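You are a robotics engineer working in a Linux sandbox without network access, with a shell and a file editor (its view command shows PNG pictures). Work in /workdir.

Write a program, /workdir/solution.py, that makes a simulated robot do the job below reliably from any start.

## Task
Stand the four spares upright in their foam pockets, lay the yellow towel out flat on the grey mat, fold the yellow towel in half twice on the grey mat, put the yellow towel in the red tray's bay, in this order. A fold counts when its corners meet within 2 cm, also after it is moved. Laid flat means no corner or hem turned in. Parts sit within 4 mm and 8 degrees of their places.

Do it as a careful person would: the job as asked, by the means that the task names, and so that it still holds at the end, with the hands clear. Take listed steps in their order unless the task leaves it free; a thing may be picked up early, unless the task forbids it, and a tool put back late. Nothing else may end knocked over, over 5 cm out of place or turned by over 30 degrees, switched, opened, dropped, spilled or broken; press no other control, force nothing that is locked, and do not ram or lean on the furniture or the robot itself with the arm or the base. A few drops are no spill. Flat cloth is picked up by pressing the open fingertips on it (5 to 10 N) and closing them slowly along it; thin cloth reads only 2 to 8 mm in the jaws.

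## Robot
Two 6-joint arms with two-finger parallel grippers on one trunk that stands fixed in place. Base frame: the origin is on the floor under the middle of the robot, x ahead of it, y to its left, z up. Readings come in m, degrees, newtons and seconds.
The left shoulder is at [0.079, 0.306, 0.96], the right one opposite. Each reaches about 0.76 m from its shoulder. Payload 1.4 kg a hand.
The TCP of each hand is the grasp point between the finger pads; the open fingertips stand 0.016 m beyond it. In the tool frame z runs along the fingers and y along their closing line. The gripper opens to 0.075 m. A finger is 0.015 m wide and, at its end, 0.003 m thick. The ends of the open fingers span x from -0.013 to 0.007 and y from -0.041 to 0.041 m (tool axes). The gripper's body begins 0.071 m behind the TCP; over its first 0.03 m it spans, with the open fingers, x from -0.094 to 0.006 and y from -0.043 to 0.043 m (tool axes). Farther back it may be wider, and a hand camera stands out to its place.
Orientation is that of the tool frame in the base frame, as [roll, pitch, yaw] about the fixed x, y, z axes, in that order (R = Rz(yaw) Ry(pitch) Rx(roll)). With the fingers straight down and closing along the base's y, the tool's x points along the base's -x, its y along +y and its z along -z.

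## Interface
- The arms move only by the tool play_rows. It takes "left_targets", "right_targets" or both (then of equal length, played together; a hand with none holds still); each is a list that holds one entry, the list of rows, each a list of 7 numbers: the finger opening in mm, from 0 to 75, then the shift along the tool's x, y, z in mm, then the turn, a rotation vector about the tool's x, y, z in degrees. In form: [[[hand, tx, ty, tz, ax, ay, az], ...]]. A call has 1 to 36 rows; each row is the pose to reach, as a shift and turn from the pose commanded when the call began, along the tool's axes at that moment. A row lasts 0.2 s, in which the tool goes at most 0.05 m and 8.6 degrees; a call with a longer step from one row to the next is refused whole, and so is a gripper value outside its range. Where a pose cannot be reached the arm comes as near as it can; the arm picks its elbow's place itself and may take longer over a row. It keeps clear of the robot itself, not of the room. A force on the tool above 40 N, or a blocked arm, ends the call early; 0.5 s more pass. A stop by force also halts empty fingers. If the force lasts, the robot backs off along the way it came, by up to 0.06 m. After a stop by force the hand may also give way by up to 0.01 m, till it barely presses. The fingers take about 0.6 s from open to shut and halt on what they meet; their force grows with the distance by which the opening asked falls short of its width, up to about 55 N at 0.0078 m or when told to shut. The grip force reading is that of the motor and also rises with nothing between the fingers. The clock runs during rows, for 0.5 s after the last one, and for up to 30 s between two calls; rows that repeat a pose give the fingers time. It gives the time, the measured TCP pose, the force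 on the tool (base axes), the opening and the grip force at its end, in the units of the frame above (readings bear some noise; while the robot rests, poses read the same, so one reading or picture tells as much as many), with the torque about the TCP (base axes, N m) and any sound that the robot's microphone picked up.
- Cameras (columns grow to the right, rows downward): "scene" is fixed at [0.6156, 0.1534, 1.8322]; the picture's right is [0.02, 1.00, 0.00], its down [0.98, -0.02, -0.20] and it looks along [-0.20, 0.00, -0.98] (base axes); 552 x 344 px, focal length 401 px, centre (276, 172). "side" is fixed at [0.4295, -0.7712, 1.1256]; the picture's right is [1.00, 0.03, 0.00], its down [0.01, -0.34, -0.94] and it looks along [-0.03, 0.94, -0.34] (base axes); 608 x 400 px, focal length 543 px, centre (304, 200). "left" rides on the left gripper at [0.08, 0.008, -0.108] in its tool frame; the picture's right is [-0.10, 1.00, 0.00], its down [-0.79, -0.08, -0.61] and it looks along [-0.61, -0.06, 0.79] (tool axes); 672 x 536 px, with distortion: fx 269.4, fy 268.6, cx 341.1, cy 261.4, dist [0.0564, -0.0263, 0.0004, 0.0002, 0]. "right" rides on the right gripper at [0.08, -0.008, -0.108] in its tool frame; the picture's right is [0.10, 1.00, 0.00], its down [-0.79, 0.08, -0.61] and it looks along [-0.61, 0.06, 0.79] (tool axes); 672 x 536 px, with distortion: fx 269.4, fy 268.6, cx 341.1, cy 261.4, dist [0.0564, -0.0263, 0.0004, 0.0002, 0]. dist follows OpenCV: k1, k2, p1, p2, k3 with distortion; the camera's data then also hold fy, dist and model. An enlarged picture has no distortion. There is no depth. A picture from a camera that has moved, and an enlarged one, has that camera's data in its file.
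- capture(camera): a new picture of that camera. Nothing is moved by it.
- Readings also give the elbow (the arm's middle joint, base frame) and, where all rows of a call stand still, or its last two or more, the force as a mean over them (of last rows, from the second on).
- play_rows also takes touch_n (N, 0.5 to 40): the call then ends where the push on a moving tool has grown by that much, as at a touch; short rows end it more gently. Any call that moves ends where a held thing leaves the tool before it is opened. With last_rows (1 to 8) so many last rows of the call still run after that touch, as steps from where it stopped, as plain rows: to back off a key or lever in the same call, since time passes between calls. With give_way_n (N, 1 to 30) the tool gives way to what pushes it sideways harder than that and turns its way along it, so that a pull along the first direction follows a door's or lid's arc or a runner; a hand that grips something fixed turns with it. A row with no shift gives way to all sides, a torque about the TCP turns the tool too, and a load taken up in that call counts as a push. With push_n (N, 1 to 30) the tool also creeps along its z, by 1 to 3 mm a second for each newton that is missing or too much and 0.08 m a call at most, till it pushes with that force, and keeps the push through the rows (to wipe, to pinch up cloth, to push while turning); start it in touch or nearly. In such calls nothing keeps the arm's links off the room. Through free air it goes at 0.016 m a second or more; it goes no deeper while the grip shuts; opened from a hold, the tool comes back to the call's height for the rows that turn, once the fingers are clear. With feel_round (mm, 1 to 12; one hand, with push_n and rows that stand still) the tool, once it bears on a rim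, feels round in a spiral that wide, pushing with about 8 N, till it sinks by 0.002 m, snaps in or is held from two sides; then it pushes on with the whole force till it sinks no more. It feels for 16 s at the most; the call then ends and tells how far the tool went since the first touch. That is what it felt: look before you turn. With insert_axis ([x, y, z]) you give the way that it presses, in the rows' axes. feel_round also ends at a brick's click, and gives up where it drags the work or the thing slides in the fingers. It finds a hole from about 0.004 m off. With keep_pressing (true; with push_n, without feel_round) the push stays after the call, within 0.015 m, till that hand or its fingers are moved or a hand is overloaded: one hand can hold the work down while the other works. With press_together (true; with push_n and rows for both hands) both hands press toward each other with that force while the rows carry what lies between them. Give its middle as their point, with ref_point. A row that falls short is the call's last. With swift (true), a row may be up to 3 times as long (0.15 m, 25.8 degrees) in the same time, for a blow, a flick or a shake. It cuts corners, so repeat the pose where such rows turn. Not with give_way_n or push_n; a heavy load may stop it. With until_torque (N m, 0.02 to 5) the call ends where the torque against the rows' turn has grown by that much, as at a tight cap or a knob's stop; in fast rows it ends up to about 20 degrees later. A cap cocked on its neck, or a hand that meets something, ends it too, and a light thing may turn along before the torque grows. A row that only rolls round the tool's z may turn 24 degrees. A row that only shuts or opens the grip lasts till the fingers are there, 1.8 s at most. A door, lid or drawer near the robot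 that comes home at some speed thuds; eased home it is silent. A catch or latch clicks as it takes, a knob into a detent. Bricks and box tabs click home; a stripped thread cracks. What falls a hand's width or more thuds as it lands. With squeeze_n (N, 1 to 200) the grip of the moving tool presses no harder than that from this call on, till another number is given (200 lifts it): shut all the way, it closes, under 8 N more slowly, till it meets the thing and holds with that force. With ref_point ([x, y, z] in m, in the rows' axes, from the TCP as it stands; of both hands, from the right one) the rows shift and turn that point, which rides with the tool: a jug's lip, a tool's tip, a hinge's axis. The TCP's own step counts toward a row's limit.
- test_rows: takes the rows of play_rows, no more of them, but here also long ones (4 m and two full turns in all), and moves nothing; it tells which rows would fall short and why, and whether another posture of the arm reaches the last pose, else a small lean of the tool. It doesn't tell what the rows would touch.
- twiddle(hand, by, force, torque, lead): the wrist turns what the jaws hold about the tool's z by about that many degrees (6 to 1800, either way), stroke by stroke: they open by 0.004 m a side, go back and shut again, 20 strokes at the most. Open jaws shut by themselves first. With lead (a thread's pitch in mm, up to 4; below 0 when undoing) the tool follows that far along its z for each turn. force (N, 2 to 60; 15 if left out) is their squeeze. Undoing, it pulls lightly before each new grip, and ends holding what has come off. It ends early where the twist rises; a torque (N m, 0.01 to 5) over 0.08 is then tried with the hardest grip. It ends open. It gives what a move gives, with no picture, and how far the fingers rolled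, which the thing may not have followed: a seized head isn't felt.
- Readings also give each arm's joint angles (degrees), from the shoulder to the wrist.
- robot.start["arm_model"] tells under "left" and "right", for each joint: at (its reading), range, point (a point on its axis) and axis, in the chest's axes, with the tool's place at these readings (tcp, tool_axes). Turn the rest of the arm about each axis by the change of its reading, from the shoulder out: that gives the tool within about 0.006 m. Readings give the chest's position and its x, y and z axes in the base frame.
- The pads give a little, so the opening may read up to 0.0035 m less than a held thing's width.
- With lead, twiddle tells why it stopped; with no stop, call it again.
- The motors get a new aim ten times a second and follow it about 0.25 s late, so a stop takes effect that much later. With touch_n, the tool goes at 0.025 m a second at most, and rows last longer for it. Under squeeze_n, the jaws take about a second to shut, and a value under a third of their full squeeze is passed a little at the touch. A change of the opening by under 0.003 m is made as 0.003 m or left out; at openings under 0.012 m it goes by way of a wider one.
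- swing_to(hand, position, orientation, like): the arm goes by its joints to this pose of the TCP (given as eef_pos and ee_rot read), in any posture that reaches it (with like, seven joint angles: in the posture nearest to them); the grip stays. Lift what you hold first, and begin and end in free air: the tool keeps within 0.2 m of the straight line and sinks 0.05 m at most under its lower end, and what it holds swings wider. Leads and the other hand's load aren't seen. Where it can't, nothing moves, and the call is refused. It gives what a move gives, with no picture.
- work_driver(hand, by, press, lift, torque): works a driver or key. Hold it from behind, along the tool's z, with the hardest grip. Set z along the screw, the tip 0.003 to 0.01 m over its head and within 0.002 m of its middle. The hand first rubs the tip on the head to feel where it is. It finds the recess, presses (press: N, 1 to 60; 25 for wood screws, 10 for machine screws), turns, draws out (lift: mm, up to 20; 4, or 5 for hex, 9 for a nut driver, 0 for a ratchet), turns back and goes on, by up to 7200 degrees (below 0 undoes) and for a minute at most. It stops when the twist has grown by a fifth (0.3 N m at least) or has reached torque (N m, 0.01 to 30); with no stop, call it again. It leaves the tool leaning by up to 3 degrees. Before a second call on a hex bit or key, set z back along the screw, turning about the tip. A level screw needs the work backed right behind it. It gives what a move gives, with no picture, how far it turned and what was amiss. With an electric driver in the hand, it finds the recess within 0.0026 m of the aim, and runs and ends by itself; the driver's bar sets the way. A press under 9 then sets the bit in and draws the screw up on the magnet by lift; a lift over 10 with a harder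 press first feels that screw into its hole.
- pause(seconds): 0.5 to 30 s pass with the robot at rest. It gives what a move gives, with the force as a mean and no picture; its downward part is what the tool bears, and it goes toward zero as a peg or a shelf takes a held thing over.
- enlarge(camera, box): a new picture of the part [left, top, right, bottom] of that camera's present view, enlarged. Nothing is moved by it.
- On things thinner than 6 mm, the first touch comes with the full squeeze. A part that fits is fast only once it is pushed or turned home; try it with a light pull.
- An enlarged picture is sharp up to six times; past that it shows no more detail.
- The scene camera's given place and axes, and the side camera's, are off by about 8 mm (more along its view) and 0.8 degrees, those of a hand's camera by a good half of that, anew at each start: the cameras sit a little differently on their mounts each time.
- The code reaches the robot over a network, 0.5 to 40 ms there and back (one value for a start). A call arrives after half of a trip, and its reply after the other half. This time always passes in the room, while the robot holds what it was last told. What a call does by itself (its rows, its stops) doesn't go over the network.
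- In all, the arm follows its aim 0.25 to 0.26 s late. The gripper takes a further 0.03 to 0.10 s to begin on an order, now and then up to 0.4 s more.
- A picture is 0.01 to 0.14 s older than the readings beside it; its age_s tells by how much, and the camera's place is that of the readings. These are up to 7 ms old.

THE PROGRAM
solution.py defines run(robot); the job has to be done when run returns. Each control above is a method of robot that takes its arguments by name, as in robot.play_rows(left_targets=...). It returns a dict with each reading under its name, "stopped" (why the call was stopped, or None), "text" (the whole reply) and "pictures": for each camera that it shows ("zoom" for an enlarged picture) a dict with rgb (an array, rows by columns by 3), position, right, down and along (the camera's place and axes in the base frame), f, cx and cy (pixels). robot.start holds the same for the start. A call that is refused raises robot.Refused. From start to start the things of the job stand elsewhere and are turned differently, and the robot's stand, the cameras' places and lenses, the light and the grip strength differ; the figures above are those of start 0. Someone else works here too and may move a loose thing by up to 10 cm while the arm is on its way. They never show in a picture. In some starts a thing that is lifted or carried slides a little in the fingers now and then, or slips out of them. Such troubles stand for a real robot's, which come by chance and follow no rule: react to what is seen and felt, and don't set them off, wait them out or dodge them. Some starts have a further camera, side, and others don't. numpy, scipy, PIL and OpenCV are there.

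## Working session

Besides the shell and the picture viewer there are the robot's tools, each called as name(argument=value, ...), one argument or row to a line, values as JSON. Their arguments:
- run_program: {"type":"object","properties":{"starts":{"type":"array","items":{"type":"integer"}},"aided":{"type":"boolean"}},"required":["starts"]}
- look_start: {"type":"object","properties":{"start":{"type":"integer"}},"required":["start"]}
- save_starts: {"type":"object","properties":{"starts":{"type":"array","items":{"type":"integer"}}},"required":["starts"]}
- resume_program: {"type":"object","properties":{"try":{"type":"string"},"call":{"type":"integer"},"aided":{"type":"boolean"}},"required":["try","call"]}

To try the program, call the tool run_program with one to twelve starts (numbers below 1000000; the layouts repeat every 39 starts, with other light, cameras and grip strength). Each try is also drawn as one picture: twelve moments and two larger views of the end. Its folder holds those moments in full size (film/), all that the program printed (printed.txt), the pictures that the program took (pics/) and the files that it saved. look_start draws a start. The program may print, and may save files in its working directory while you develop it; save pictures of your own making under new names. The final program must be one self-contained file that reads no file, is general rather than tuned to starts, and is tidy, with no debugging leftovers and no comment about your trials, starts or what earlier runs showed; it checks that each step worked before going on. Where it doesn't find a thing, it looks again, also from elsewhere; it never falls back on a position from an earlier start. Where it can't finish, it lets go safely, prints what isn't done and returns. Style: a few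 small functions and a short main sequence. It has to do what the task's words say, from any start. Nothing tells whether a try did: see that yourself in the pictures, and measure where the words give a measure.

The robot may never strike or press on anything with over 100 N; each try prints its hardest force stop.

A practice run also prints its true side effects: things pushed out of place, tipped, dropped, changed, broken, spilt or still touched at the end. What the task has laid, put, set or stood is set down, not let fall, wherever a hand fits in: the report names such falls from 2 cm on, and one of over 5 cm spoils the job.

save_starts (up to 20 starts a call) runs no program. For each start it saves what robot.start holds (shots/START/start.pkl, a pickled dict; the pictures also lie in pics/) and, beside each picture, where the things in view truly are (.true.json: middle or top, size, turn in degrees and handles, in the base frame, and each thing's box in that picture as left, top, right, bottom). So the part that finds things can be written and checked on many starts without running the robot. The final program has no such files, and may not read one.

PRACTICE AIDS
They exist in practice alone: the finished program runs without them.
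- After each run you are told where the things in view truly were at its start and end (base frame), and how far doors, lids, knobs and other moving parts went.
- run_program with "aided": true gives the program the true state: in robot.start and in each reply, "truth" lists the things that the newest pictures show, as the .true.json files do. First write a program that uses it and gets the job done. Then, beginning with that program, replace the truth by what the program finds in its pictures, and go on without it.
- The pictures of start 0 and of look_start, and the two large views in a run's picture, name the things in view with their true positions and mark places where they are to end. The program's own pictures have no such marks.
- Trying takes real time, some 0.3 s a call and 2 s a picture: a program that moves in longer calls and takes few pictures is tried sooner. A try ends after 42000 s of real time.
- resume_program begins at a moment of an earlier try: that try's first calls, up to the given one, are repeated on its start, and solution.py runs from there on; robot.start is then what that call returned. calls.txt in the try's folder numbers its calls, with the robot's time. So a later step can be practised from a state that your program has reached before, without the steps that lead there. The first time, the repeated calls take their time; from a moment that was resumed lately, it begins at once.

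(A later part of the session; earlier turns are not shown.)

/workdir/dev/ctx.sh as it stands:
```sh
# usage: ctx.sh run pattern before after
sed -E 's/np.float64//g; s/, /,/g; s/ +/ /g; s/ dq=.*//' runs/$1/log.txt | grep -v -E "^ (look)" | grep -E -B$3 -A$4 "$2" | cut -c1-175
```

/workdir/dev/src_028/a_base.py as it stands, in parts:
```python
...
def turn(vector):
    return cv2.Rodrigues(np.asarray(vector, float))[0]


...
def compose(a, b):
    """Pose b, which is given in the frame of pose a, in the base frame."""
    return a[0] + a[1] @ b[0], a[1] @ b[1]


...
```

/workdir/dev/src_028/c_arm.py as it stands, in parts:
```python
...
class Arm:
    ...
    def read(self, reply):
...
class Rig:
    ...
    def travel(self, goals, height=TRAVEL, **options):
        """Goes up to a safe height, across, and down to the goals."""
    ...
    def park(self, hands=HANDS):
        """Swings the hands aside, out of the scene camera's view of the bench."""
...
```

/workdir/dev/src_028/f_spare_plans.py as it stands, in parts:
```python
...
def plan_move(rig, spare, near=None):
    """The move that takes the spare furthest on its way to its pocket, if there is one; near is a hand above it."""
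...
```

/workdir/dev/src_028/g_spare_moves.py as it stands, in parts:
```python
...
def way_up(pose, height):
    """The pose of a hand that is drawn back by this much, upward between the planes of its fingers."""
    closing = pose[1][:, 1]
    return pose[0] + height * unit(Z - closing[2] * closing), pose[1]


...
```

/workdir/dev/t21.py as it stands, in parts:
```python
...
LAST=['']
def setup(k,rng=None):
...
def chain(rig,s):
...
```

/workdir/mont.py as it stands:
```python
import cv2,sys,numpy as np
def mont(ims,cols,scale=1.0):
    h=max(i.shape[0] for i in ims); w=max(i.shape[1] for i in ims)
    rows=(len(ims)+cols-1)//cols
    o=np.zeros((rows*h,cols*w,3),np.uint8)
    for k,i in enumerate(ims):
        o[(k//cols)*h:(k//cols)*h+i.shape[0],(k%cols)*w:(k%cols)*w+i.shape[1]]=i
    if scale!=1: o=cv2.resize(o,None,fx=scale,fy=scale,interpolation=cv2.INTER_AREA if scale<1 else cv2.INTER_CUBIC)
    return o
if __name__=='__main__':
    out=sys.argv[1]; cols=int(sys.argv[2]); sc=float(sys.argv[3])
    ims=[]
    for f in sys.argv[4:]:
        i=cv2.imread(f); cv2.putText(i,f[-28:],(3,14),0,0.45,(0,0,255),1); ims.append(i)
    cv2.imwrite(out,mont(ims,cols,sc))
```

View /workdir/shots/52/pics/000_scene.png

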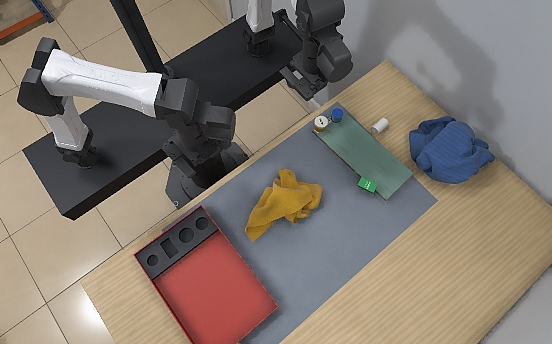

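View /workdir/runs/030_start52/film/10_189s.png

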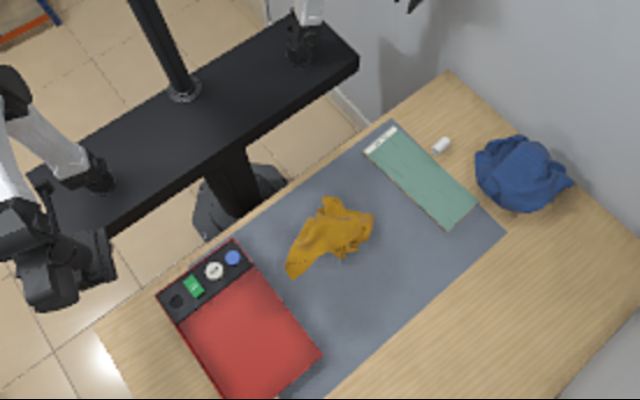

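```bash
cd /workdir; cat dev/t21.py; cat dev/lib.py | head -80; cat runs/030_start52/printed.txt | tail -20
```

```text
exec(open('/workdir/dev/fake.py').read())
def note(*a):
    if a[0]=='plan': LAST[0]=' '.join(str(x) for x in a[2:])
LAST=['']
def setup(k,rng=None):
    rig=fake_rig(k); B=rig.bench; rig.terrain=Terrain(B,rig.spares); pic=rig.robot.start['pictures']['scene']; b=Bench(pic)
    v=View(pic,(b.eye[0]+B.mat.centre-b.mat.centre,b.eye[1])).classify(b.grey); rig.terrain.heap_up(v,YELLOW,.075); rig.terrain.heap_up(v,NAVY,.14)
    for s in rig.spares:
        t=rig.T.get(TN[s.name])
        if not t: continue
        c=np.array(t['centre']); away=unit(at_height(c-B.board.point(np.clip(B.board.local(c)[0],-.1,.1),0),0))
        R=turn(np.cross(Z,away)*np.radians(t['tilt']))@turn(Z*np.radians(t['yaw']+90)); s.pose=(c-R[:,2]*(.003 if s.name=='capacitor' else 0),R)
    return rig
def chain(rig,s):
    out=[]
    for i in range(4):
        t0=time.time()
        try: m=plan_move(rig,s)
        except Trouble as e: m=None
        if not m: out.append(f'FAIL {time.time()-t0:.1f}s'); return out
        a=m.arm; p=raised(compose(s.pose,m.grasp),.022); a.q=a.true.solve(p); a.pose=a.true.pose(a.q)[0]; r=m.route()
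        miss=max(norm(a.nearest(g)[0]-g[0]) for g in r); top=max(g[0][2] for g in r)-compose(m.target,m.grasp)[0][2]
        out.append(f'{LAST[0]} {time.time()-t0:.1f}s up {top:.3f} miss {miss:.3f}'); s.pose=m.target
        if m.aim=='pocket': break
    return out
if __name__=='__main__':
  for k in map(int,sys.argv[1:]):
    rig=setup(k); print('==',k,rig.bench.mat.centre[:2])
    for s in rig.spares:
        if s.pose: h=f"{s.name[:5]} {s.pose[0][:2].round(2)} T{np.degrees(tilt(s.pose[1][:,2])):.0f}"; print(h,'\n      '.join(chain(rig,s)))
import sys,glob,json,re,pickle; sys.path[:0]=['/workdir/dev','/workdir']
for _f in sorted(glob.glob(__import__('os').environ.get('SRC','/workdir/src')+'/[a-z]_*.py')): exec(compile(open(_f).read(),_f,'exec'))
from mont import mont
from vis0 import load,truth
np.set_printoptions(precision=4,suppress=True,linewidth=200)
def note(*a): pass
PAL={GREY:(128,128,128),DARK:(30,30,30),WHITE:(255,255,255),WOOD:(130,180,220),RED:(0,0,255),PALE:(150,200,120),YELLOW:(0,220,255),GREEN:(0,160,0),BLUE:(255,60,0),NAVY:(120,40,0),AMBER:(0,130,255)}
def paint(v):
    im=np.zeros(v.rgb.shape,np.uint8)
    for k,c in PAL.items(): im[v.classes==k]=c
    return im
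def bgr(v): return v.rgb[...,::-1].astype(np.uint8).copy()
def dots(im,uv,c=(255,0,255),r=1,s=1):
    for u in np.asarray(uv).reshape(-1,2): cv2.circle(im,(int(((u[0]+.5)*s-.5)*16),int(((u[1]+.5)*s-.5)*16)),int(16*r),c,-1,cv2.LINE_AA,4)
    return im
class Obj: pass
def old_grey(f,B):
    d=f.rsplit('/',1)[0]; tag=f.split('_')[-1][:-4]
    if tag=='near': tag=glob.glob(f"{d}/v{int(f.split('/v')[-1][:3])-1:03d}_*")[0].split('_')[-1][:-4]
    k=pickle.load(open(sorted(glob.glob(f'{d}/v*_{tag}.pkl'))[0],'rb')); return View(k['picture'],k['pose']).find_grey(B.mat.centre,0.42)
def kept(f):
    k=pickle.load(open(f,'rb')); B=Bench.__new__(Bench); B.eye=k['bench']['eye']
    for n in ('mat','tray','board'): setattr(B,n,Rect(*k['bench'][n]))
    v=View(k['picture'],k['pose']); v.classify(k['grey'] if 'grey' in k else old_grey(f,B))
    return k,B,v
def gain(im): return np.clip(im*min(3,230/np.percentile(im,99)),0,255).astype(np.uint8)
def own_corners(k,B):
    M=np.array(k['truth']['grey mat']['top']); return B.mat.centre+(np.array(k['truth']['yellow towel']['own_corners'])-M)@B.mat.axes.T
Trying again: a move was stopped
Trying again: a move was stopped
Trying again: a move was stopped
Trying again: a move was stopped
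Trying again: a move was stopped
Not done: not all four spares stand in their pockets.
Not done: the towel does not lie folded in the bay.
```

```bash
cd /workdir; cat dev/fake.py; cat > dev/t62.py <<'E'
exec(open('/workdir/dev/t21.py').read().split("if __name__")[0])
def links(chain,q):
    R,t,pts=np.eye(3),np.zeros(3),[]
    for point,axis,angle in zip(chain.points,chain.axes,q-chain.home):
        pts.append(R@point+t); R=R@turn(axis*angle); t=pts[-1]-R@point
    return np.array(pts+[R@chain.tip[0]+t])
if __name__=='__main__':
    rig=setup(52); a=rig.arm['left']; s=rig.spares[3]; print(s.name,s.pose)
    print(a.true.points, a.true.axes, a.true.tip, np.degrees(a.true.range))
    rig.park()
    m=plan_move(rig,s); print(LAST); g=way_up(compose(s.pose,m.grasp),.05); print(g)
    P_=[]
    old=rig.play
    def play(paths,*A,**K):
        for q in paths['left']: L=links(a.true,q); print(np.degrees(q).round(), L[2].round(2), L[3].round(2), L[4].round(2),L[5].round(2),L[6].round(2))
    rig.play=play
    print(np.degrees(a.q).round())
    rig.travel({'left':g})
E
python3 dev/t62.py
```

```text
exec(open('/workdir/dev/lib.py').read())
exec(open('/workdir/dev/aid.py').read()); LOOKS=False
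VERB=[0]
def note(*a):
    if VERB[0] or not str(a[0]).startswith('   '): print(*a)
class Fake:
    Refused=KeyError
    def __init__(s,k):
        s.start=pickle.load(open(f'/workdir/shots/{k}/start.pkl','rb')); s.t=0; s.w={h:0.075 for h in HANDS}; s.rig=None; s.maxspan=1; s.pos={}
    def play_rows(s,**kw):
        r={'stopped':None}; n=0
        for h in HANDS:
            a=s.rig.arm[h]
            if h not in s.pos: s.pos[h]=[a.command,a.q.copy()]
            if h+'_targets' in kw:
                rows=np.array(kw[h+'_targets'][0]); n=len(rows); assert n<=36
                d=np.diff(np.vstack([np.zeros(7),rows]),axis=0); assert np.linalg.norm(d[:,1:4],axis=1).max()<50.01 and np.linalg.norm(d[:,4:],axis=1).max()<8.7*1.6,'step'
                (p,R),q=s.pos[h]; tcp=p-FINGERTIP*R[:,2]; row=rows[-1]; R2=R@turn(np.radians(row[4:])); pose=(tcp+R@row[1:4]/1000+FINGERTIP*R2[:,2],R2)
                qq=q
                for row in rows:
                    R3=R@turn(np.radians(row[4:])); qc=a.stated.solve((tcp+R@row[1:4]/1000+FINGERTIP*R3[:,2],R3),qq,a.stated.range); qq=qc
                    q=np.clip(q,qc-a.sag-SLACK+BACKLASH,qc-a.sag+SLACK-BACKLASH)
                s.pos[h]=[pose,q]; s.w[h]=max(row[0]/1000,0.008)
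            q=s.pos[h][1]; p,R=a.stated.pose(q)[0]; ang=np.zeros(7); ang[JOINTS]=np.degrees(q)
            r.update({h+'_eef_pos':p-FINGERTIP*R[:,2],h+'_ee_rot':Rotation.from_matrix(R).as_euler('xyz',degrees=True),h+'_joint angles':ang,h+'_grip_width':s.w[h],h+'_gripper_force':50,h+'_force':[0,0,0]})
        s.t+=0.2*n+0.5; r['t']=round(s.t,1); return r
def true_bench(k):
    T=truth(k); B=Bench.__new__(Bench); B.eye=None
    B.mat=Rect(T['grey mat']['top'],0,MAT_SIZE); B.tray=Rect(at_height(T['red call-out tray']['centre'],TRAY_RIM),0,TRAY_SIZE); B.board=Rect(at_height(T['narrow spares board']['centre'],BOARD_TOP),np.radians(T['narrow spares board']['yaw']+90),BOARD_SIZE)
    return B,T
class FV:
    classes=np.full((4,4),YELLOW)
    def project(s,p): return p
    def holds(s,p,m): return np.array([True])
def fake_rig(k):
    f=Fake(k); rig=Rig(f); f.rig=rig; rig.bench,rig.T=true_bench(k); rig.look=lambda h:None; rig.overview=lambda *a:FV(); rig.kept=0; rig.t=0
    move=rig.move
    def mv(ways,*a,**kw):
        r=move(ways,*a,**kw)
        for h,w in ways.items():
            for g in (w if isinstance(w,list) else [w]):
                p,R=rig.arm[h].nearest(g)
                if norm(p-g[0])>0.003: print('  UNREACHED',h,g[0],round(norm(p-g[0]),3))
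        return r
    rig.move=mv
    return rig
capacitor (array([0.4762, 0.47  , 0.75  ]), array([[-0.0174, -0.9985, -0.0523],
       [-0.0009, -0.0523,  0.9986],
       [-0.9998,  0.0175,  0.    ]]))
[[0.06   0.2999 0.9191]
 [0.0797 0.2964 0.96  ]
 [0.106  0.2918 1.2226]
 [0.3504 0.249  1.2681]
 [0.3896 0.2422 1.1942]
 [0.3509 0.2494 1.1588]] [[ 0.      0.     -1.    ]
 [ 0.1724  0.985   0.    ]
 [ 0.1724  0.985   0.    ]
 [ 0.1724  0.985   0.    ]
 [ 0.985  -0.1724  0.004 ]
 [-0.0058 -0.01    0.9999]] (array([0.3078, 0.2511, 1.0115]), array([[-1.    ,  0.0048,  0.0058],
       [ 0.0049,  0.9999,  0.01  ],
       [-0.0058,  0.01  , -0.9999]])) [[-148.  -88.    2.  -88.    2. -118.]
 [ 173.  118.  175.   88.  178.  118.]]
['left stand price 0.66 tries 0 pick tilt 34 place tilt 56 open 0.020 [0.375 0.015 0.76 ] [0. 0. 1.]']
(array([0.4757, 0.4779, 0.7945]), array([[ 0.0435, -0.9986,  0.0291],
       [-0.8303, -0.0523, -0.5548],
       [ 0.5556,  0.    , -0.8315]]))
[-76.  -2. 103.  79.  90.   0.]
[-74.   5.  98.  78.  87.   5.] [0.07 0.34 1.22] [0.14 0.58 1.23] [0.15 0.62 1.15] [0.14 0.58 1.12] [0.14 0.53 0.97]
[-70.  11.  94.  78.  84.  10.] [0.08 0.37 1.22] [0.17 0.6  1.22] [0.18 0.64 1.14] [0.17 0.6  1.11] [0.18 0.54 0.96]
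[-67.  17.  88.  78.  80.  16.] [0.1  0.39 1.21] [0.2  0.62 1.21] [0.21 0.65 1.13] [0.2  0.61 1.1 ] [0.22 0.55 0.96]
[-63.  23.  83.  78.  77.  22.] [0.12 0.41 1.2 ] [0.23 0.63 1.19] [0.25 0.66 1.12] [0.24 0.62 1.09] [0.26 0.56 0.95]
[-58.  29.  77.  79.  74.  29.] [0.14 0.43 1.19] [0.27 0.64 1.18] [0.29 0.67 1.1 ] [0.27 0.63 1.07] [0.3  0.55 0.94]
[-54.  35.  71.  80.  71.  35.] [0.16 0.44 1.18] [0.31 0.64 1.17] [0.33 0.67 1.09] [0.31 0.63 1.06] [0.34 0.55 0.93]
[-49.  41.  64.  81.  67.  42.] [0.19 0.45 1.16] [0.35 0.64 1.15] [0.37 0.66 1.07] [0.35 0.62 1.05] [0.39 0.53 0.93]
[-44.  47.  57.  82.  64.  49.] [0.21 0.45 1.14] [0.4  0.62 1.14] [0.42 0.65 1.06] [0.4  0.6  1.03] [0.43 0.51 0.92]
[-39.  54.  49.  84.  60.  57.] [0.24 0.45 1.12] [0.44 0.6  1.12] [0.46 0.62 1.04] [0.44 0.58 1.02] [0.48 0.48 0.91]
[-39.  59.  49.  82.  61.  56.] [0.25 0.45 1.1 ] [0.45 0.61 1.08] [0.47 0.63 1.  ] [0.45 0.59 0.98] [0.48 0.48 0.87]
[-38.  65.  45.  82.  62.  54.] [0.26 0.46 1.07] [0.46 0.62 1.04] [0.48 0.63 0.96] [0.45 0.59 0.94] [0.48 0.48 0.83]
[-38.  70.  42.  83.  62.  53.] [0.27 0.47 1.05] [0.47 0.62 1.01] [0.48 0.63 0.93] [0.46 0.59 0.91] [0.48 0.48 0.81]
[-38.  73.  39.  84.  62.  53.] [0.27 0.47 1.04] [0.47 0.62 1.  ] [0.49 0.63 0.92] [0.46 0.59 0.9 ] [0.48 0.48 0.8 ]
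[-38.  74.  38.  84.  62.  53.] [0.28 0.47 1.03] [0.47 0.62 1.  ] [0.49 0.63 0.92] [0.46 0.59 0.9 ] [0.48 0.48 0.79]
```

```bash
cd /workdir; sed -E 's/np.float64//g; s/, /,/g; s/ +/ /g; s/ dq=.*//' runs/030_start61/log.txt | grep -E "STOP|plan |SPARE|TROUBLE|STEP|TRIAL" | grep -v "survey.*True |" | cut -c1-170 | sed -n 1,140p | grep -E "reel|STOP|TROUBLE|STEP"
```

```text
SPARE survey solder reel t=42.2 NOT FOUND | true tilt 90 foot 0.728 at [0.3004 0.5081 0.753 ]
TROUBLE 208.9 the solder reel did not get to its pocket
SPARE survey solder reel t=211.1 at [0.301 0.506 0.753] tilt 82.9 seat [-41.5 630.5 -4.5] False | true tilt 90 foot 0.728 err [ 0.4 -1.8 0.5]
plan solder reel left stand price 0.49 tries 0 pick tilt 27 place tilt 56 open 0.020 [0.3354 0.053 0.752 ] [0. 0. 1.]
SPARE approach solder reel t=217.0 at [0.301 0.508 0.753] tilt 89.7 seat [-41.4 632.5 -4.9] False | true tilt 90 foot 0.728 err [0.5 0.2 0.1]
plan solder reel left stand price 0.70 tries 0 pick tilt 33 place tilt 56 open 0.020 [0.3354 0.053 0.752 ] [0. 0. 1.]
STOP 219.1 stopped in row 5 (left hand): the arm was blocked; the commanded pose is now the measured one []
TROUBLE 221.4 a move was stopped
SPARE survey solder reel t=243.5 NOT FOUND | true tilt 90 foot 0.728 at [0.3004 0.508 0.753 ]
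TROUBLE 243.5 the solder reel did not get to its pocket
SPARE survey solder reel t=245.8 at [0.301 0.506 0.754] tilt 83.7 seat [-41.2 630.2 -4.5] False | true tilt 90 foot 0.728 err [ 0.5 -2.1 0.5]
plan solder reel left stand price 0.50 tries 0 pick tilt 27 place tilt 56 open 0.020 [0.3354 0.068 0.752 ] [0. 0. 1.]
SPARE approach solder reel t=251.9 at [0.301 0.508 0.753] tilt 89.8 seat [-41.4 632.5 -5.1] False | true tilt 90 foot 0.728 err [ 0.4 0.2 -0.1]
plan solder reel left stand price 0.70 tries 0 pick tilt 34 place tilt 56 open 0.020 [0.3354 0.068 0.752 ] [0. 0. 1.]
SPARE hold solder reel t=258.1 at [0.301 0.505 0.772] tilt 90.1 seat [-41.1 629.8 13.9] False | true tilt 92 foot 0.747 err [ 1.7 0.5 -0.1]
plan solder reel left stand price 0.00 tries 0 pick tilt 33 place tilt 57 open 0.021 [0.3354 0.068 0.752 ] [0. 0. 1.]
SPARE hold solder reel t=267.3 at [0.325 0.078 0.754] tilt 3.7 seat [-17.4 202.5 -4.4] False | true tilt 4 foot 0.736 err [ 3. -3. -1.4]
SPARE released solder reel t=272.5 at [0.336 0.068 0.752] tilt 1.4 seat [ -6.6 192. -5.7] False | true tilt 0 foot 0.735 err [ 2.6 -0.6 0.3]
plan solder reel right pocket price 0.06 tries 0 pick tilt 1 place tilt 0 open 0.020 [ 0.3422 -0.1243 0.758 ] [0. 0. 1.]
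SPARE approach solder reel t=285.2 at [0.332 0.067 0.752] tilt 0.8 seat [ -9.8 191. -5.8] False | true tilt 0 foot 0.735 err [-0.6 -1.6 0.2]
plan solder reel right pocket price 0.10 tries 0 pick tilt 1 place tilt 0 open 0.020 [ 0.3422 -0.1243 0.758 ] [0. 0. 1.]
SPARE hold solder reel t=290.7 at [0.333 0.064 0.766] tilt 0.7 seat [ -9.3 188.3 8. ] False | true tilt 1 foot 0.75 err [ 0.9 -1.3 -2. ]
plan solder reel right pocket price 0.00 tries 0 pick tilt 1 place tilt 0 open 0.021 [ 0.3422 -0.1243 0.758 ] [0. 0. 1.]
SPARE hold solder reel t=294.4 at [ 0.345 -0.122 0.782] tilt 9.0 seat [ 2.9 2.7 24.4] False | true tilt 10 foot 0.764 err [-0.8 -0. -2.6]
SPARE hold solder reel t=299.2 at [ 0.343 -0.123 0.756] tilt 0.4 seat [ 0.7 1.2 -2.4] False | true tilt 1 foot 0.741 err [-0. 0.5 -2.4]
TRIAL reel ok true 0.741 1 sq 30 dirtool -172 dirout -2 n 3 dz 2.2 off [ 0.1 0.8 -1.7] tilt 0.4 yaw -74.3 slip 0.8
STEP spread_towel 305.6
STOP 322.5 stopped in row 5 (left hand): the held thing left the tool; the commanded pose is now the measured one []
TROUBLE 327.6 a move was stopped
STEP spread_towel 334.2
STEP spread_towel 421.8
```

```bash
cd /workdir; sh dev/ctx.sh 030_start61 "STOP 219" 12 40; sh dev/ctx.sh 030_start61 "t=42.2 NOT" 40 3 | grep -v view | head -60
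```

```text
 view 81 zoom
SPARE survey crimp box t=211.1 at [ 0.344 -0.236 0.757] tilt 0.0 seat [ 0.6 -0.1 0. ] True | true tilt 0 foot 0.741 err [0.5 0.3 0. ]
SPARE survey flux jar t=211.1 at [ 0.343 -0.178 0.758] tilt 0.0 seat [ 0.6 -0.1 0. ] True | true tilt 0 foot 0.741 err [-1.3 0.2 -0.3]
SPARE survey solder reel t=211.1 at [0.301 0.506 0.753] tilt 82.9 seat [-41.5 630.5 -4.5] False | true tilt 90 foot 0.728 err [ 0.4 -1.8 0.5]
SPARE survey capacitor t=211.1 at [ 0.344 -0.29 0.766] tilt 0.0 seat [ 0.7 -0.1 0. ] True | true tilt 0 foot 0.741 err [-0.7 -0.8 0. ]
plan solder reel left stand price 0.49 tries 0 pick tilt 27 place tilt 56 open 0.020 [0.3354 0.053 0.752 ] [0. 0. 1.]
 t=217.0 left p=[0.2984 0.5067 0.7982] e=[-2.4 -0.1 0.3] r=[ 0.3 0.4 -0.5] tilt=26 F=[-0.4 0.4 1.6] w=0.0559 g=0.0
 view 82 left
 view 83 near
 find solder reel [0.3008 0.5062 0.7535] [(83,1.05),(0,-0.6),(45,-1.04),(54,-0.7),(90,1.39),(85,0.92)]
SPARE approach solder reel t=217.0 at [0.301 0.508 0.753] tilt 89.7 seat [-41.4 632.5 -4.9] False | true tilt 90 foot 0.728 err [0.5 0.2 0.1]
plan solder reel left stand price 0.70 tries 0 pick tilt 33 place tilt 56 open 0.020 [0.3354 0.053 0.752 ] [0. 0. 1.]
STOP 219.1 stopped in row 5 (left hand): the arm was blocked; the commanded pose is now the measured one []
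 grip 219.9 [(0.066,0.2)] None
 t=221.4 left p=[0.303 0.5085 0.8132] e=[0.5 0.6 4.1] r=[ 0.4 -0.2 -0.2] tilt=33 F=[ 0.5 -1.2 -1.1] w=0.066 g=0.0
TROUBLE 221.4 a move was stopped
 t=224.2 left p=[0.112 0.514 0.9855] e=[-0.4 0.5 5.5] r=[ 1.6 -0.3 0.1] tilt=2 F=[1.7 1.9 2.8] w=0.066 g=0.0
 view 84 zoom
 view 85 zoom
survey foam [-0.4 -0. 0. ] 0.72
 view 86 zoom
 find solder reel [0.3009 0.5082 0.7531] [(0,-0.31),(31,-0.15),(48,0.13),(90,0.71),(78,0.62)]
 view 87 zoom
 view 88 zoom
 find solder reel [0.6608 0.4969 0.7828] [(0,-1.0),(49,-0.6),(57,-0.55),(90,-0.03),(94,-0.14)]
 view 89 zoom
 find solder reel [0.6615 0.6653 0.8786] [(0,-0.95),(48,-0.5),(55,-0.29),(90,-0.05),(82,-0.08)]
 view 90 zoom
 find solder reel [0.2928 0.4757 0.761 ] [(0,-0.38),(37,-0.06),(53,0.67),(90,-0.31),(75,0.0)]
 view 91 zoom
 view 92 zoom
 t=231.2 left p=[0.3588 0.3944 0.9994] e=[-1.1 -5.5 -0.6] r=[-0.3 0.1 0.1] tilt=2 F=[-4.3 -1.5 -2.7] w=0.066 g=0.0
 view 93 left
 find solder reel [0.3029 0.5078 0.7532] [(0,-0.1),(31,-0.69),(26,-0.65),(90,0.6),(81,0.36)]
 t=234.0 left p=[0.3586 0.15 0.9979] e=[-1.3 0.1 -2.1] r=[ 0.7 0.6 -0.7] tilt=2 F=[-5.1 1.9 -2.3] w=0.066 g=0.2
 view 94 left
 t=238.3 left p=[0.1099 0.5169 0.9824] e=[-2.5 3.3 2.4] r=[ 1.8 0.7 -0.5] tilt=2 F=[2. 2.8 1.5] w=0.066 g=0.0
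 t=240.5 right p=[ 0.36 -0.1488 0.9991] e=[ 0.1 1.4 -0.9] r=[ 0.2 0.1 -0. ] tilt=6 F=[-4.4 -3.3 -3.5] w=0.038 g=0.0
 view 95 right
 find solder reel [0.5806 0.4961 0.7775] [(0,0.01),(15,-0.13),(26,-0.11),(90,0.12),(88,-0.38)]
 t=243.5 right p=[ 0.3594 -0.3986 1.0021] e=[-0.5 1.5 2.1] r=[-0.1 -0.2 -0.1] tilt=5 F=[ 3.8 -0.9 2.9] w=0.038 g=0.0
 view 96 right
SPARE survey crimp box t=243.5 at [ 0.343 -0.236 0.757] tilt 0.0 seat [0.4 0. 0. ] True | true tilt 0 foot 0.741 err [0.2 0.3 0. ]
SPARE survey flux jar t=243.5 at [ 0.343 -0.178 0.758] tilt 0.0 seat [0.4 0. 0. ] True | true tilt 0 foot 0.741 err [-1.5 0.3 -0.3]
SPARE survey solder reel t=243.5 NOT FOUND | true tilt 90 foot 0.728 at [0.3004 0.508 0.753 ]
SPARE survey capacitor t=243.5 at [ 0.344 -0.29 0.766] tilt 0.0 seat [0.4 0. 0. ] True | true tilt 0 foot 0.741 err [-1. -0.7 0. ]
TROUBLE 243.5 the solder reel did not get to its pocket
 t=245.8 right p=[ 0.2719 -0.3554 0.9829] e=[-0.6 1.3 2.9] r=[ 0. -0.9 0.3] tilt=1 F=[ 1.2 -0.5 0.9] w=0.038 g=0.0
 view 97 zoom
 view 98 zoom
survey foam [-1. -0. 0.] 0.71
 view 99 zoom
 view 100 zoom
 t=19.8 right p=[ 0.2708 -0.3579 0.9846] e=[-1.7 -1.2 4.6] r=[-0.4 -0.6 0.3] tilt=1 F=[2.9 0.2 0.7] w=0.075 g=0.0
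survey foam [-0.1 -0.2 0. ] 0.75
 find crimp box [0.4826 0.3521 0.7604] [(0,1.94),(18,1.71),(29,1.44),(90,0.84),(90,1.06),(84,1.32),(96,1.39),(180,1.25)]
 find flux jar [0.6291 0.3666 0.761 ] [(0,1.17),(15,1.63),(15,1.66),(90,-0.03),(90,-0.48),(57,0.36),(120,-0.94),(180,-0.66)]
 find solder reel [0.3079 0.5061 0.7532] [(0,-0.29),(30,-0.19),(46,0.31),(90,0.76),(81,0.54)]
 find solder reel [0.2961 0.4762 0.761 ] [(0,-0.3),(40,-0.11),(55,0.62),(90,-0.31),(73,-0.27)]
 find solder reel [0.5453 0.6155 0.8695] [(0,-0.88),(37,-0.6),(52,-0.45),(90,0.29),(85,0.33)]
 find solder reel [0.3075 0.4922 0.7532] [(0,-0.41),(50,-0.14),(49,0.2),(90,0.69),(78,0.7)]
 find capacitor [0.3553 0.39 0.7685] [(1,1.64),(1,1.61),(1,1.61),(90,0.21),(90,0.3),(73,-0.05),(107,-0.11),(180,0.9)]
 t=29.3 left p=[0.3592 0.3983 1.0002] e=[-0.7 -1.6 0.2] r=[-0.5 0.1 0.2] tilt=2 F=[-3.5 -1.2 -3.2] w=0.075 g=0.0
 find solder reel [0.2795 0.5008 0.7532] [(0,0.0),(31,-0.54),(45,-0.5),(90,0.33),(90,-0.22)]
 find solder reel [0.2738 0.5184 0.7532] [(0,0.0),(35,-0.52),(36,-0.56),(90,0.22),(85,0.33)]
 t=32.3 left p=[0.3639 0.1501 1.0016] e=[4. 0.2 1.6] r=[-0.3 -0.3 -0.4] tilt=3 F=[-4.3 2.3 -2. ] w=0.075 g=0.1
 t=36.7 left p=[0.1104 0.5161 0.9831] e=[-2. 2.5 3.1] r=[1.4 0.6 0.1] tilt=1 F=[0.3 3.1 2. ] w=0.075 g=0.0
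 t=38.9 right p=[ 0.3587 -0.1516 1.0003] e=[-1.2 -1.5 0.3] r=[0.3 0.2 0.1] tilt=6 F=[-4.4 -3.4 -2.3] w=0.075 g=0.0
 find solder reel [ 0.2824 -0.4226 0.7532] [(0,0.01),(18,-0.53),(6,-0.02),(90,0.19),(88,0.19)]
 find solder reel [0.5708 0.501 0.7748] [(0,0.01),(15,-0.13),(26,-0.12),(90,0.06),(75,-0.4)]
 t=42.2 right p=[ 0.36 -0.4001 1.0027] e=[0.1 0. 2.7] r=[-0.2 -0.3 -0.5] tilt=5 F=[4.6 0.1 2. ] w=0.075 g=0.0
 find solder reel [ 0.2826 -0.4508 0.7532] [(0,0.0),(26,-0.54),(42,-0.52),(90,0.19),(90,0.19)]
SPARE survey crimp box t=42.2 at [0.483 0.352 0.759] tilt 0.4 seat [140.4 590. 2.2] False | true tilt 0 foot 0.744 err [-0.9 0.5 -0.8]
SPARE survey flux jar t=42.2 at [0.627 0.367 0.757] tilt 15.4 seat [284.8 546.6 -1. ] False | true tilt 17 foot 0.734 err [ 0.2 0.6 -0.4]
SPARE survey solder reel t=42.2 NOT FOUND | true tilt 90 foot 0.728 at [0.3004 0.5081 0.753 ]
SPARE survey capacitor t=42.2 at [0.356 0.39 0.768] tilt 0.7 seat [ 12.5 681.4 2.2] False | true tilt 0 foot 0.744 err [-1. 0.3 -0.8]
plan crimp box left stand price 0.01 tries 0 pick tilt 0 place tilt 0 open 0.020 [0.3504 0.0231 0.751 ] [0. 0. 1.]
 t=45.6 right p=[ 0.2719 -0.3566 0.9821] e=[-0.6 0.1 2.1] r=[-0.2 -0.8 0.2] tilt=1 F=[ 2.5 -1.4 2.2] w=0.075 g=0.1
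```

```bash
cd /workdir; cat src/e_spare_sight.py
```

```text
# ---------------------------------------------------------------- finding the spares

POCKET_PLAY = 0.00186
FAIR_FIT, GOOD_FIT = 0.85, 1.3  # of at most 2
HONEY, PRINTED = YELLOW | AMBER, UNSEEN << 1
LIGHT = WHITE | UNSEEN << 2  # white, or any dull tone where it is in the shade
POSTURES = ((0, 0), (0.26, 1), (0.4, 1), (np.pi / 2, 0), (np.pi / 2, 1), (np.pi, 0))  # lean, and whether it may vary


def section(size):
    """32 points anticlockwise round a circle or, if the size's sides differ, a rectangle."""
    ring = np.array([heading(k * np.pi / 16) for k in range(32)])
    return ring / (1 if size[0] == size[1] else np.abs(ring).max(1, keepdims=True)) * [size[0], size[1], 0] / 2


def edge_rows(starts, ends, inner, outer):
    return np.c_[(starts + ends) / 2, ends - starts, inner, outer]


def moved_edges(edges, pose):
    return np.c_[placed(pose, edges[:, :3]), edges[:, 3:6] @ pose[1].T, edges[:, 6:]]


def fit_pose(view, edges, pose, prior, reaches):
    """The pose near this one at which edge samples, given in its frame, fit the view; and the share that agrees.

    The reaches tell how far, in metres, each round of the fit looks for the edges."""
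    def model(x):
        return view.pose, moved_edges(edges, shifted(pose, x, pose[0]))

    sight = (pose[0] - view.pose[0]) @ pose[1]
    change, _, agreeing = fit_edges(view, model, prior, np.int32(np.multiply(reaches, view.focal[0] / norm(sight)) + 2))
    lengths = np.linalg.norm(np.cross(edges[:, 3:6], sight), axis=1)
    return shifted(pose, change, pose[0]), lengths[agreeing].sum() / lengths.sum()


def fit_foam(view, bench, spares, prior):
    """The foam's pose as its pockets and the tray round it show it, and the share of their edges that is seen."""
    for spare in spares:
        if spare.pose:
            hidden = cv2.convexHull(np.int32(view.project(placed(spare.pose, 1.04 * spare.hull))))
            cv2.fillConvexPoly(view.classes, hidden, UNSEEN)
    pose = bench.foam.pose
    edges = np.vstack([edge_rows(s.rim, np.roll(s.rim, -1, 0), [DULL] * 32, [DULL] * 32) for s in spares]
                      + [moved_edges(tray_edges(bench.tray, view.pose[0], 0.004), inverse(pose))])
    edges = edges[view.classes_at(view.project(placed(pose, edges[:, :3]))) != UNSEEN]
    if len(edges) < 20:
        raise Trouble("the foam is not in view")
    return fit_pose(view, edges, pose, prior, (0.006, 0.004, 0.002, 0.001, 0.0005))


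class Spare:
    """A spare: its shape as a mesh of coloured faces, the place of its pocket, and where it was last seen.

    Its surfaces run from the middle of its foot to that of its top, each to a share of its width and height."""

    def __init__(self, name, size, pocket, marks, surfaces, squeeze, crest=0.0, reversible=False):
        self.name, self.size, self.pocket, self.marks = name, np.array(size), pocket, marks
        self.squeeze, self.reversible, self.round = squeeze, reversible, size[0] == size[1]
        self.pose, self.seated = None, False
        profile, colours = [np.zeros(2)], []
        for width, height, colour in surfaces:
            count = int(norm((profile[-1] - (width, height)) * [size[1] / 2, size[2]]) / 0.005) + 1
            profile += list(np.linspace(profile[-1], (width, height), count + 1)[1:])
            colours += [[colour] * 32] * count
        mesh = np.array([section(size) * width + (height - 0.5) * size[2] * Z for width, height in profile])
        self.quads = np.array([mesh[:-1], np.roll(mesh[:-1], -1, 1), np.roll(mesh[1:], -1, 1), mesh[1:]])
        self.middles = self.quads.mean(0)
        self.normals = np.cross(self.quads[2] - self.quads[0], self.quads[3] - self.quads[1]) / 2
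        self.sure = np.array(colours)
        self.maybe = np.select([self.sure & PRINTED > 0, self.sure == HONEY, self.sure == DARK, self.sure == LIGHT],
                               [ANY, HONEY | WOOD, DARK | GREY, DULL], self.sure)
        self.sure &= ANY
        self.vivid = self.sure[0, 0] & ~DULL
        self.hull = np.vstack([section(size)[::2] + up * Z for up in np.linspace(-0.5, 0.5, 4) * size[2]])
        self.hull = np.vstack([self.hull, (size[2] / 2 + crest) * Z])
        self.rim = section(self.size + POCKET_PLAY) + pocket * Y

    def seat(self, foam):
        """The spare's pose in its pocket, from the pose of the foam's top."""
        return compose(foam, (np.array([0, self.pocket, POCKET_FLOOR - FOAM_TOP + self.size[2] / 2]), np.eye(3)))

    def is_sunk(self, foam):
        off = placed(inverse(self.seat(foam)), self.pose[0])
        return norm(off[:2]) < 0.008 and off[2] < 0.006

    def shows_at(self, view, pose):
        """Whether the view has the spare's colour where its upper half would be in this pose."""
        points = placed(pose, self.middles[self.middles[..., 2] > 0])
        return np.mean(view.classes_at(view.project(points)) == self.marks[0]) > 0.2

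    def match(self, view, centres, turns, ground=None):
        """For each pose, the area of the faces that show in their colours less that of those that don't."""
        middles, normals = (v.reshape(-1, 3)[::3] for v in (self.middles, self.normals))
        sure, maybe = self.sure.ravel()[::3], self.maybe.ravel()[::3]
        sight = (view.pose[0] - centres)[:, None] @ turns - middles
        points = centres[:, None] + middles @ turns.transpose(0, 2, 1)
        area = ((sight * normals).sum(2) / np.linalg.norm(sight, axis=2)).clip(0)
        if ground:
            area[ground.hides(points)] = 0
        classes = view.classes_at(view.project(points))
        return (area * (1 * (classes & sure > 0) - (classes & (maybe | UNSEEN) == 0))).sum(1), area @ (sure > 0)

    def likeness(self, view, ground, pose):
        gain, area = self.match(view, pose[0][None], pose[1][None], ground)
        return gain[0] / max(area[0], 1e-6)

    def search(self, view, seed, ground, lean, free):
        """The pose with this lean, resting on the ground near the seed, that best matches the view's colours."""
        random = np.random.default_rng(0)
        spins, azimuths = random.integers(0, 4, 240) * np.pi / 2, random.uniform(0, 2 * np.pi, 240)
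        turns = Rotation.from_euler("zxz", np.c_[spins, np.full(240, lean), azimuths]).as_matrix()
        centres = seed + random.normal(0, 0.008, (240, 3))
        for scatter in (1.2, 0.8, 0.5, 0.3, 0.2, 0):
            centres[:, 2] -= ground.gaps(centres[:, None] + 0.9 * self.hull @ turns.transpose(0, 2, 1)).min(1) - 0.002
            best = np.tile(np.argsort(-self.match(view, centres, turns)[0])[:10], 12)
            nudges = random.normal(0, scatter, (120, 6)) * (np.arange(120) >= 10)[:, None]
            centres = centres[best] + 0.003 * nudges[:, :3]
            turns = Rotation.from_rotvec([0.1 * free, 0.1 * free, 0.2] * nudges[:, 3:]).as_matrix() @ turns[best]
        return centres[0], turns[0]

    def edges(self, eye):
        """Samples of the outline, the borders between colours and the top's rim, for an eye in the spare's frame."""
        facing, rows = ((eye - self.middles) * self.normals).sum(2) > 0, []
        top = self.normals[..., 2] > 0.9 * np.linalg.norm(self.normals, axis=2)
        for k, shift in enumerate(((1, 0), (0, -1), (-1, 0), (0, 1))):
            starts, ends = self.quads[k], self.quads[(k + 1) % 4]
            open_to, sure, maybe, rim = (np.roll(v, shift, (0, 1)) for v in (facing, self.sure, self.maybe, top))
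            border = ((sure > 0) | (self.sure == DARK)) & (sure & self.sure == 0) | rim & ~top & (k == 2)
            outer = np.where(open_to, maybe, ANY & ~self.sure & ~self.vivid)
            shown = facing & (self.sure > 0) & (starts != ends).any(2) & (~open_to | border) & (outer > 0)
            rows.append(edge_rows(starts[shown], ends[shown], self.maybe[shown], outer[shown]))
        return np.vstack(rows)

    def fit(self, view, ground, pose, prior):
        """A score for the pose near this one at which the spare's edges fit a close view, and that pose."""
        for reaches in ((0.005, 0.004), (0.003, 0.002), (0.001, 0.0006, 0.0006)):
            edges = self.edges(placed(inverse(pose), view.pose[0]))
            edges = edges[~ground.hides(placed(pose, edges[:, :3]))]
            if len(edges) < 8:
                return 0.0, pose
            pose, support = fit_pose(view, edges, pose, prior, reaches)
        return support + self.likeness(view, ground, pose) - 40 * max(0, self.depth_in(ground, pose) - 0.004), pose

    def depth_in(self, ground, pose):
        return -ground.gaps(placed(pose, self.hull * [0.7, 0.7, 1] if pose[1][2, 2] > 0.5 else self.hull)).min()

    def label_agrees(self, view, pose):
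        """From 1, if the end in view is a printed top or a plain foot, to -1 if it is not."""
        sight = unit(placed(inverse(pose), view.pose[0]))[2]
        end = placed(pose, level_grid(np.sign(sight) * self.size[2] / 2 * Z, 0.7 * self.size[:2], 0.001))
        contrast = view.sample(view.tone, view.project(end))[..., 0].std()
        return np.clip(4 * sight, -1, 1) * np.clip(contrast / 0.03 - 2, -1, 1)

    def oddness(self, view, ground, pose):
        """How much speaks against a pose: leaning on level ground, standing on its head, or a misplaced label."""
        lean, level = tilt(pose[1][:, 2]), np.ptp(ground.at(placed(pose, 1.2 * self.hull))) < 0.003
        return ((0.05 + 0.4 * level) * (abs(np.sin(2 * lean)) > 0.25) + 0.15 * (lean > 2.5)
                - 0.2 * (not self.round and self.label_agrees(view, pose)))

    def seek(self, view, ground, near, top, last=None):
        """The best fit of the spare near a point, where its top is expected in that direction."""
        fits, guesses = [(FAIR_FIT, None)], [(last, 0)] if last else []
        for lean, free in POSTURES:
            centre, found = self.search(view, near, ground, lean, free)
            guesses += [((centre, R), free) for R in [found] + [found * [1, -1, -1]] * (lean == np.pi / 2)
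                        if R[:, 2] @ top > 0 or not self.reversible]
        for guess, free in guesses:
            score, pose = self.fit(view, ground, guess, spread(0.003, 0.003, 0.002, [0.015 + 0.1 * free] * 2, 0.1))
            change = norm(pose[1][:, 2] - top)
            fits.append((score - self.oddness(view, ground, pose) - 0.02 * change - min(0.1, 0.3 * change), pose))
        note("   find", self.name, near, [(round(np.degrees(tilt(f[1][1][:, 2]))), round(float(f[0]), 2)) for f in fits[1:]])  #dbg
        return max(fits, key=first)

    def find_again(self, view, ground):
        """Finds the spare near its last pose, at the distance from the camera at which it rests on the ground."""
        self.pose = self.seek(view, ground, self.pose[0], self.pose[1][:, 2], self.pose)[1]
        if self.pose and abs(depth := self.depth_in(ground, self.pose)) < 0.005:
            sight = unit(view.pose[0] - self.pose[0])
            self.pose = self.pose[0] + depth * (Z + sight[2] * at_height(sight, 0)), self.pose[1]
        return self.pose is not None

    def find_in_hand(self, view, ground, expected, hand):
        """The spare's pose between the pads of a hand, along which it may have slid or swung; with its score."""
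        best, axes = (FAIR_FIT, expected), np.kron(np.eye(2), hand[1])
        prior = axes @ spread(0.003, 0.001, 0.003, 0.015, 0.05, 0.015) @ axes.T
        for swing, slide in itertools.product((0, 0.3, -0.3, 0.7, -0.7), (0, 0.005, -0.005, 0.012)):
            guess = shifted(expected, np.r_[-slide * Z, swing * hand[1][:, 1]], placed(hand, -0.008 * Z))
            score, pose = self.fit(view, ground, guess, prior)
            change = 20 * norm(pose[0] - expected[0]) + norm(pose[1][:, 2] - expected[1][:, 2])
            best = max(best, (score - min(0.5, change), pose), key=first)
            if best[0] > 1.5:
                break
        return best

    def sightings(self, view, ground, others):
        """Places on the table, away from the others, where a wide view may show the spare; the likeliest first."""
        grid, found = level_grid(ground.table.centre + 0.03 * Z, ground.table.size - 0.04, 0.003), []
        masks = [(view.classes_at(view.project(grid)) & mark > 0).astype(np.float32) for mark in self.marks]
        peaks = np.max([cv2.GaussianBlur(m, (0, 0), 3.5) - 2 * cv2.GaussianBlur(m, (0, 0), 12) for m in masks], 0)
        for _ in range(8):
            for point in others:
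                peaks[np.linalg.norm((grid - point)[..., :2], axis=2) < 0.028] = -1
            others = [grid.reshape(-1, 3)[peaks.argmax()]]
            poses = [self.search(view, others[0], ground, lean, 0) for lean in (0, np.pi / 2)]
            found.append(max(((self.likeness(view, ground, pose), pose[0]) for pose in poses), key=first))
        return [centre for likeness, centre in sorted(found, key=first, reverse=True)
                if likeness > 0.3 and ground.table.outside(centre) < -0.015]


def make_spares():
    box = [(1, 0, GREEN), (1, 1, GREEN), (0.9, 1, GREEN), (0, 1, GREEN | PRINTED)]
    jar = [(1, 0, HONEY), (1, 0.705, HONEY), (1.005, 1, LIGHT), (0.8, 1, LIGHT), (0, 1, WHITE | PRINTED)]
    reel = [(1, 0, BLUE), (1, 0.06, BLUE), (1, 0.8, PRINTED), (1, 0.94, ANY & ~BLUE), (1, 1, BLUE), (0, 1, BLUE)]
    capacitor = [(1.0, 0, WHITE), (1.0, 0.99, LIGHT), (0.92, 1.02, PRINTED), (0, 1.02, DARK)]
    return [Spare("crimp box", (0.052, 0.028, 0.032), -0.028, [GREEN], box, 20),
            Spare("flux jar", (0.042, 0.042, 0.0333), 0.030, [WHITE, WHITE | AMBER], jar, 30),
            Spare("solder reel", (0.036, 0.036, 0.034), 0.084, [BLUE, BLUE | NAVY], reel, 30, reversible=True),
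            Spare("capacitor", (0.030, 0.030, 0.050), -0.082, [WHITE, WHITE | DARK], capacitor, 30, crest=0.006)]
```

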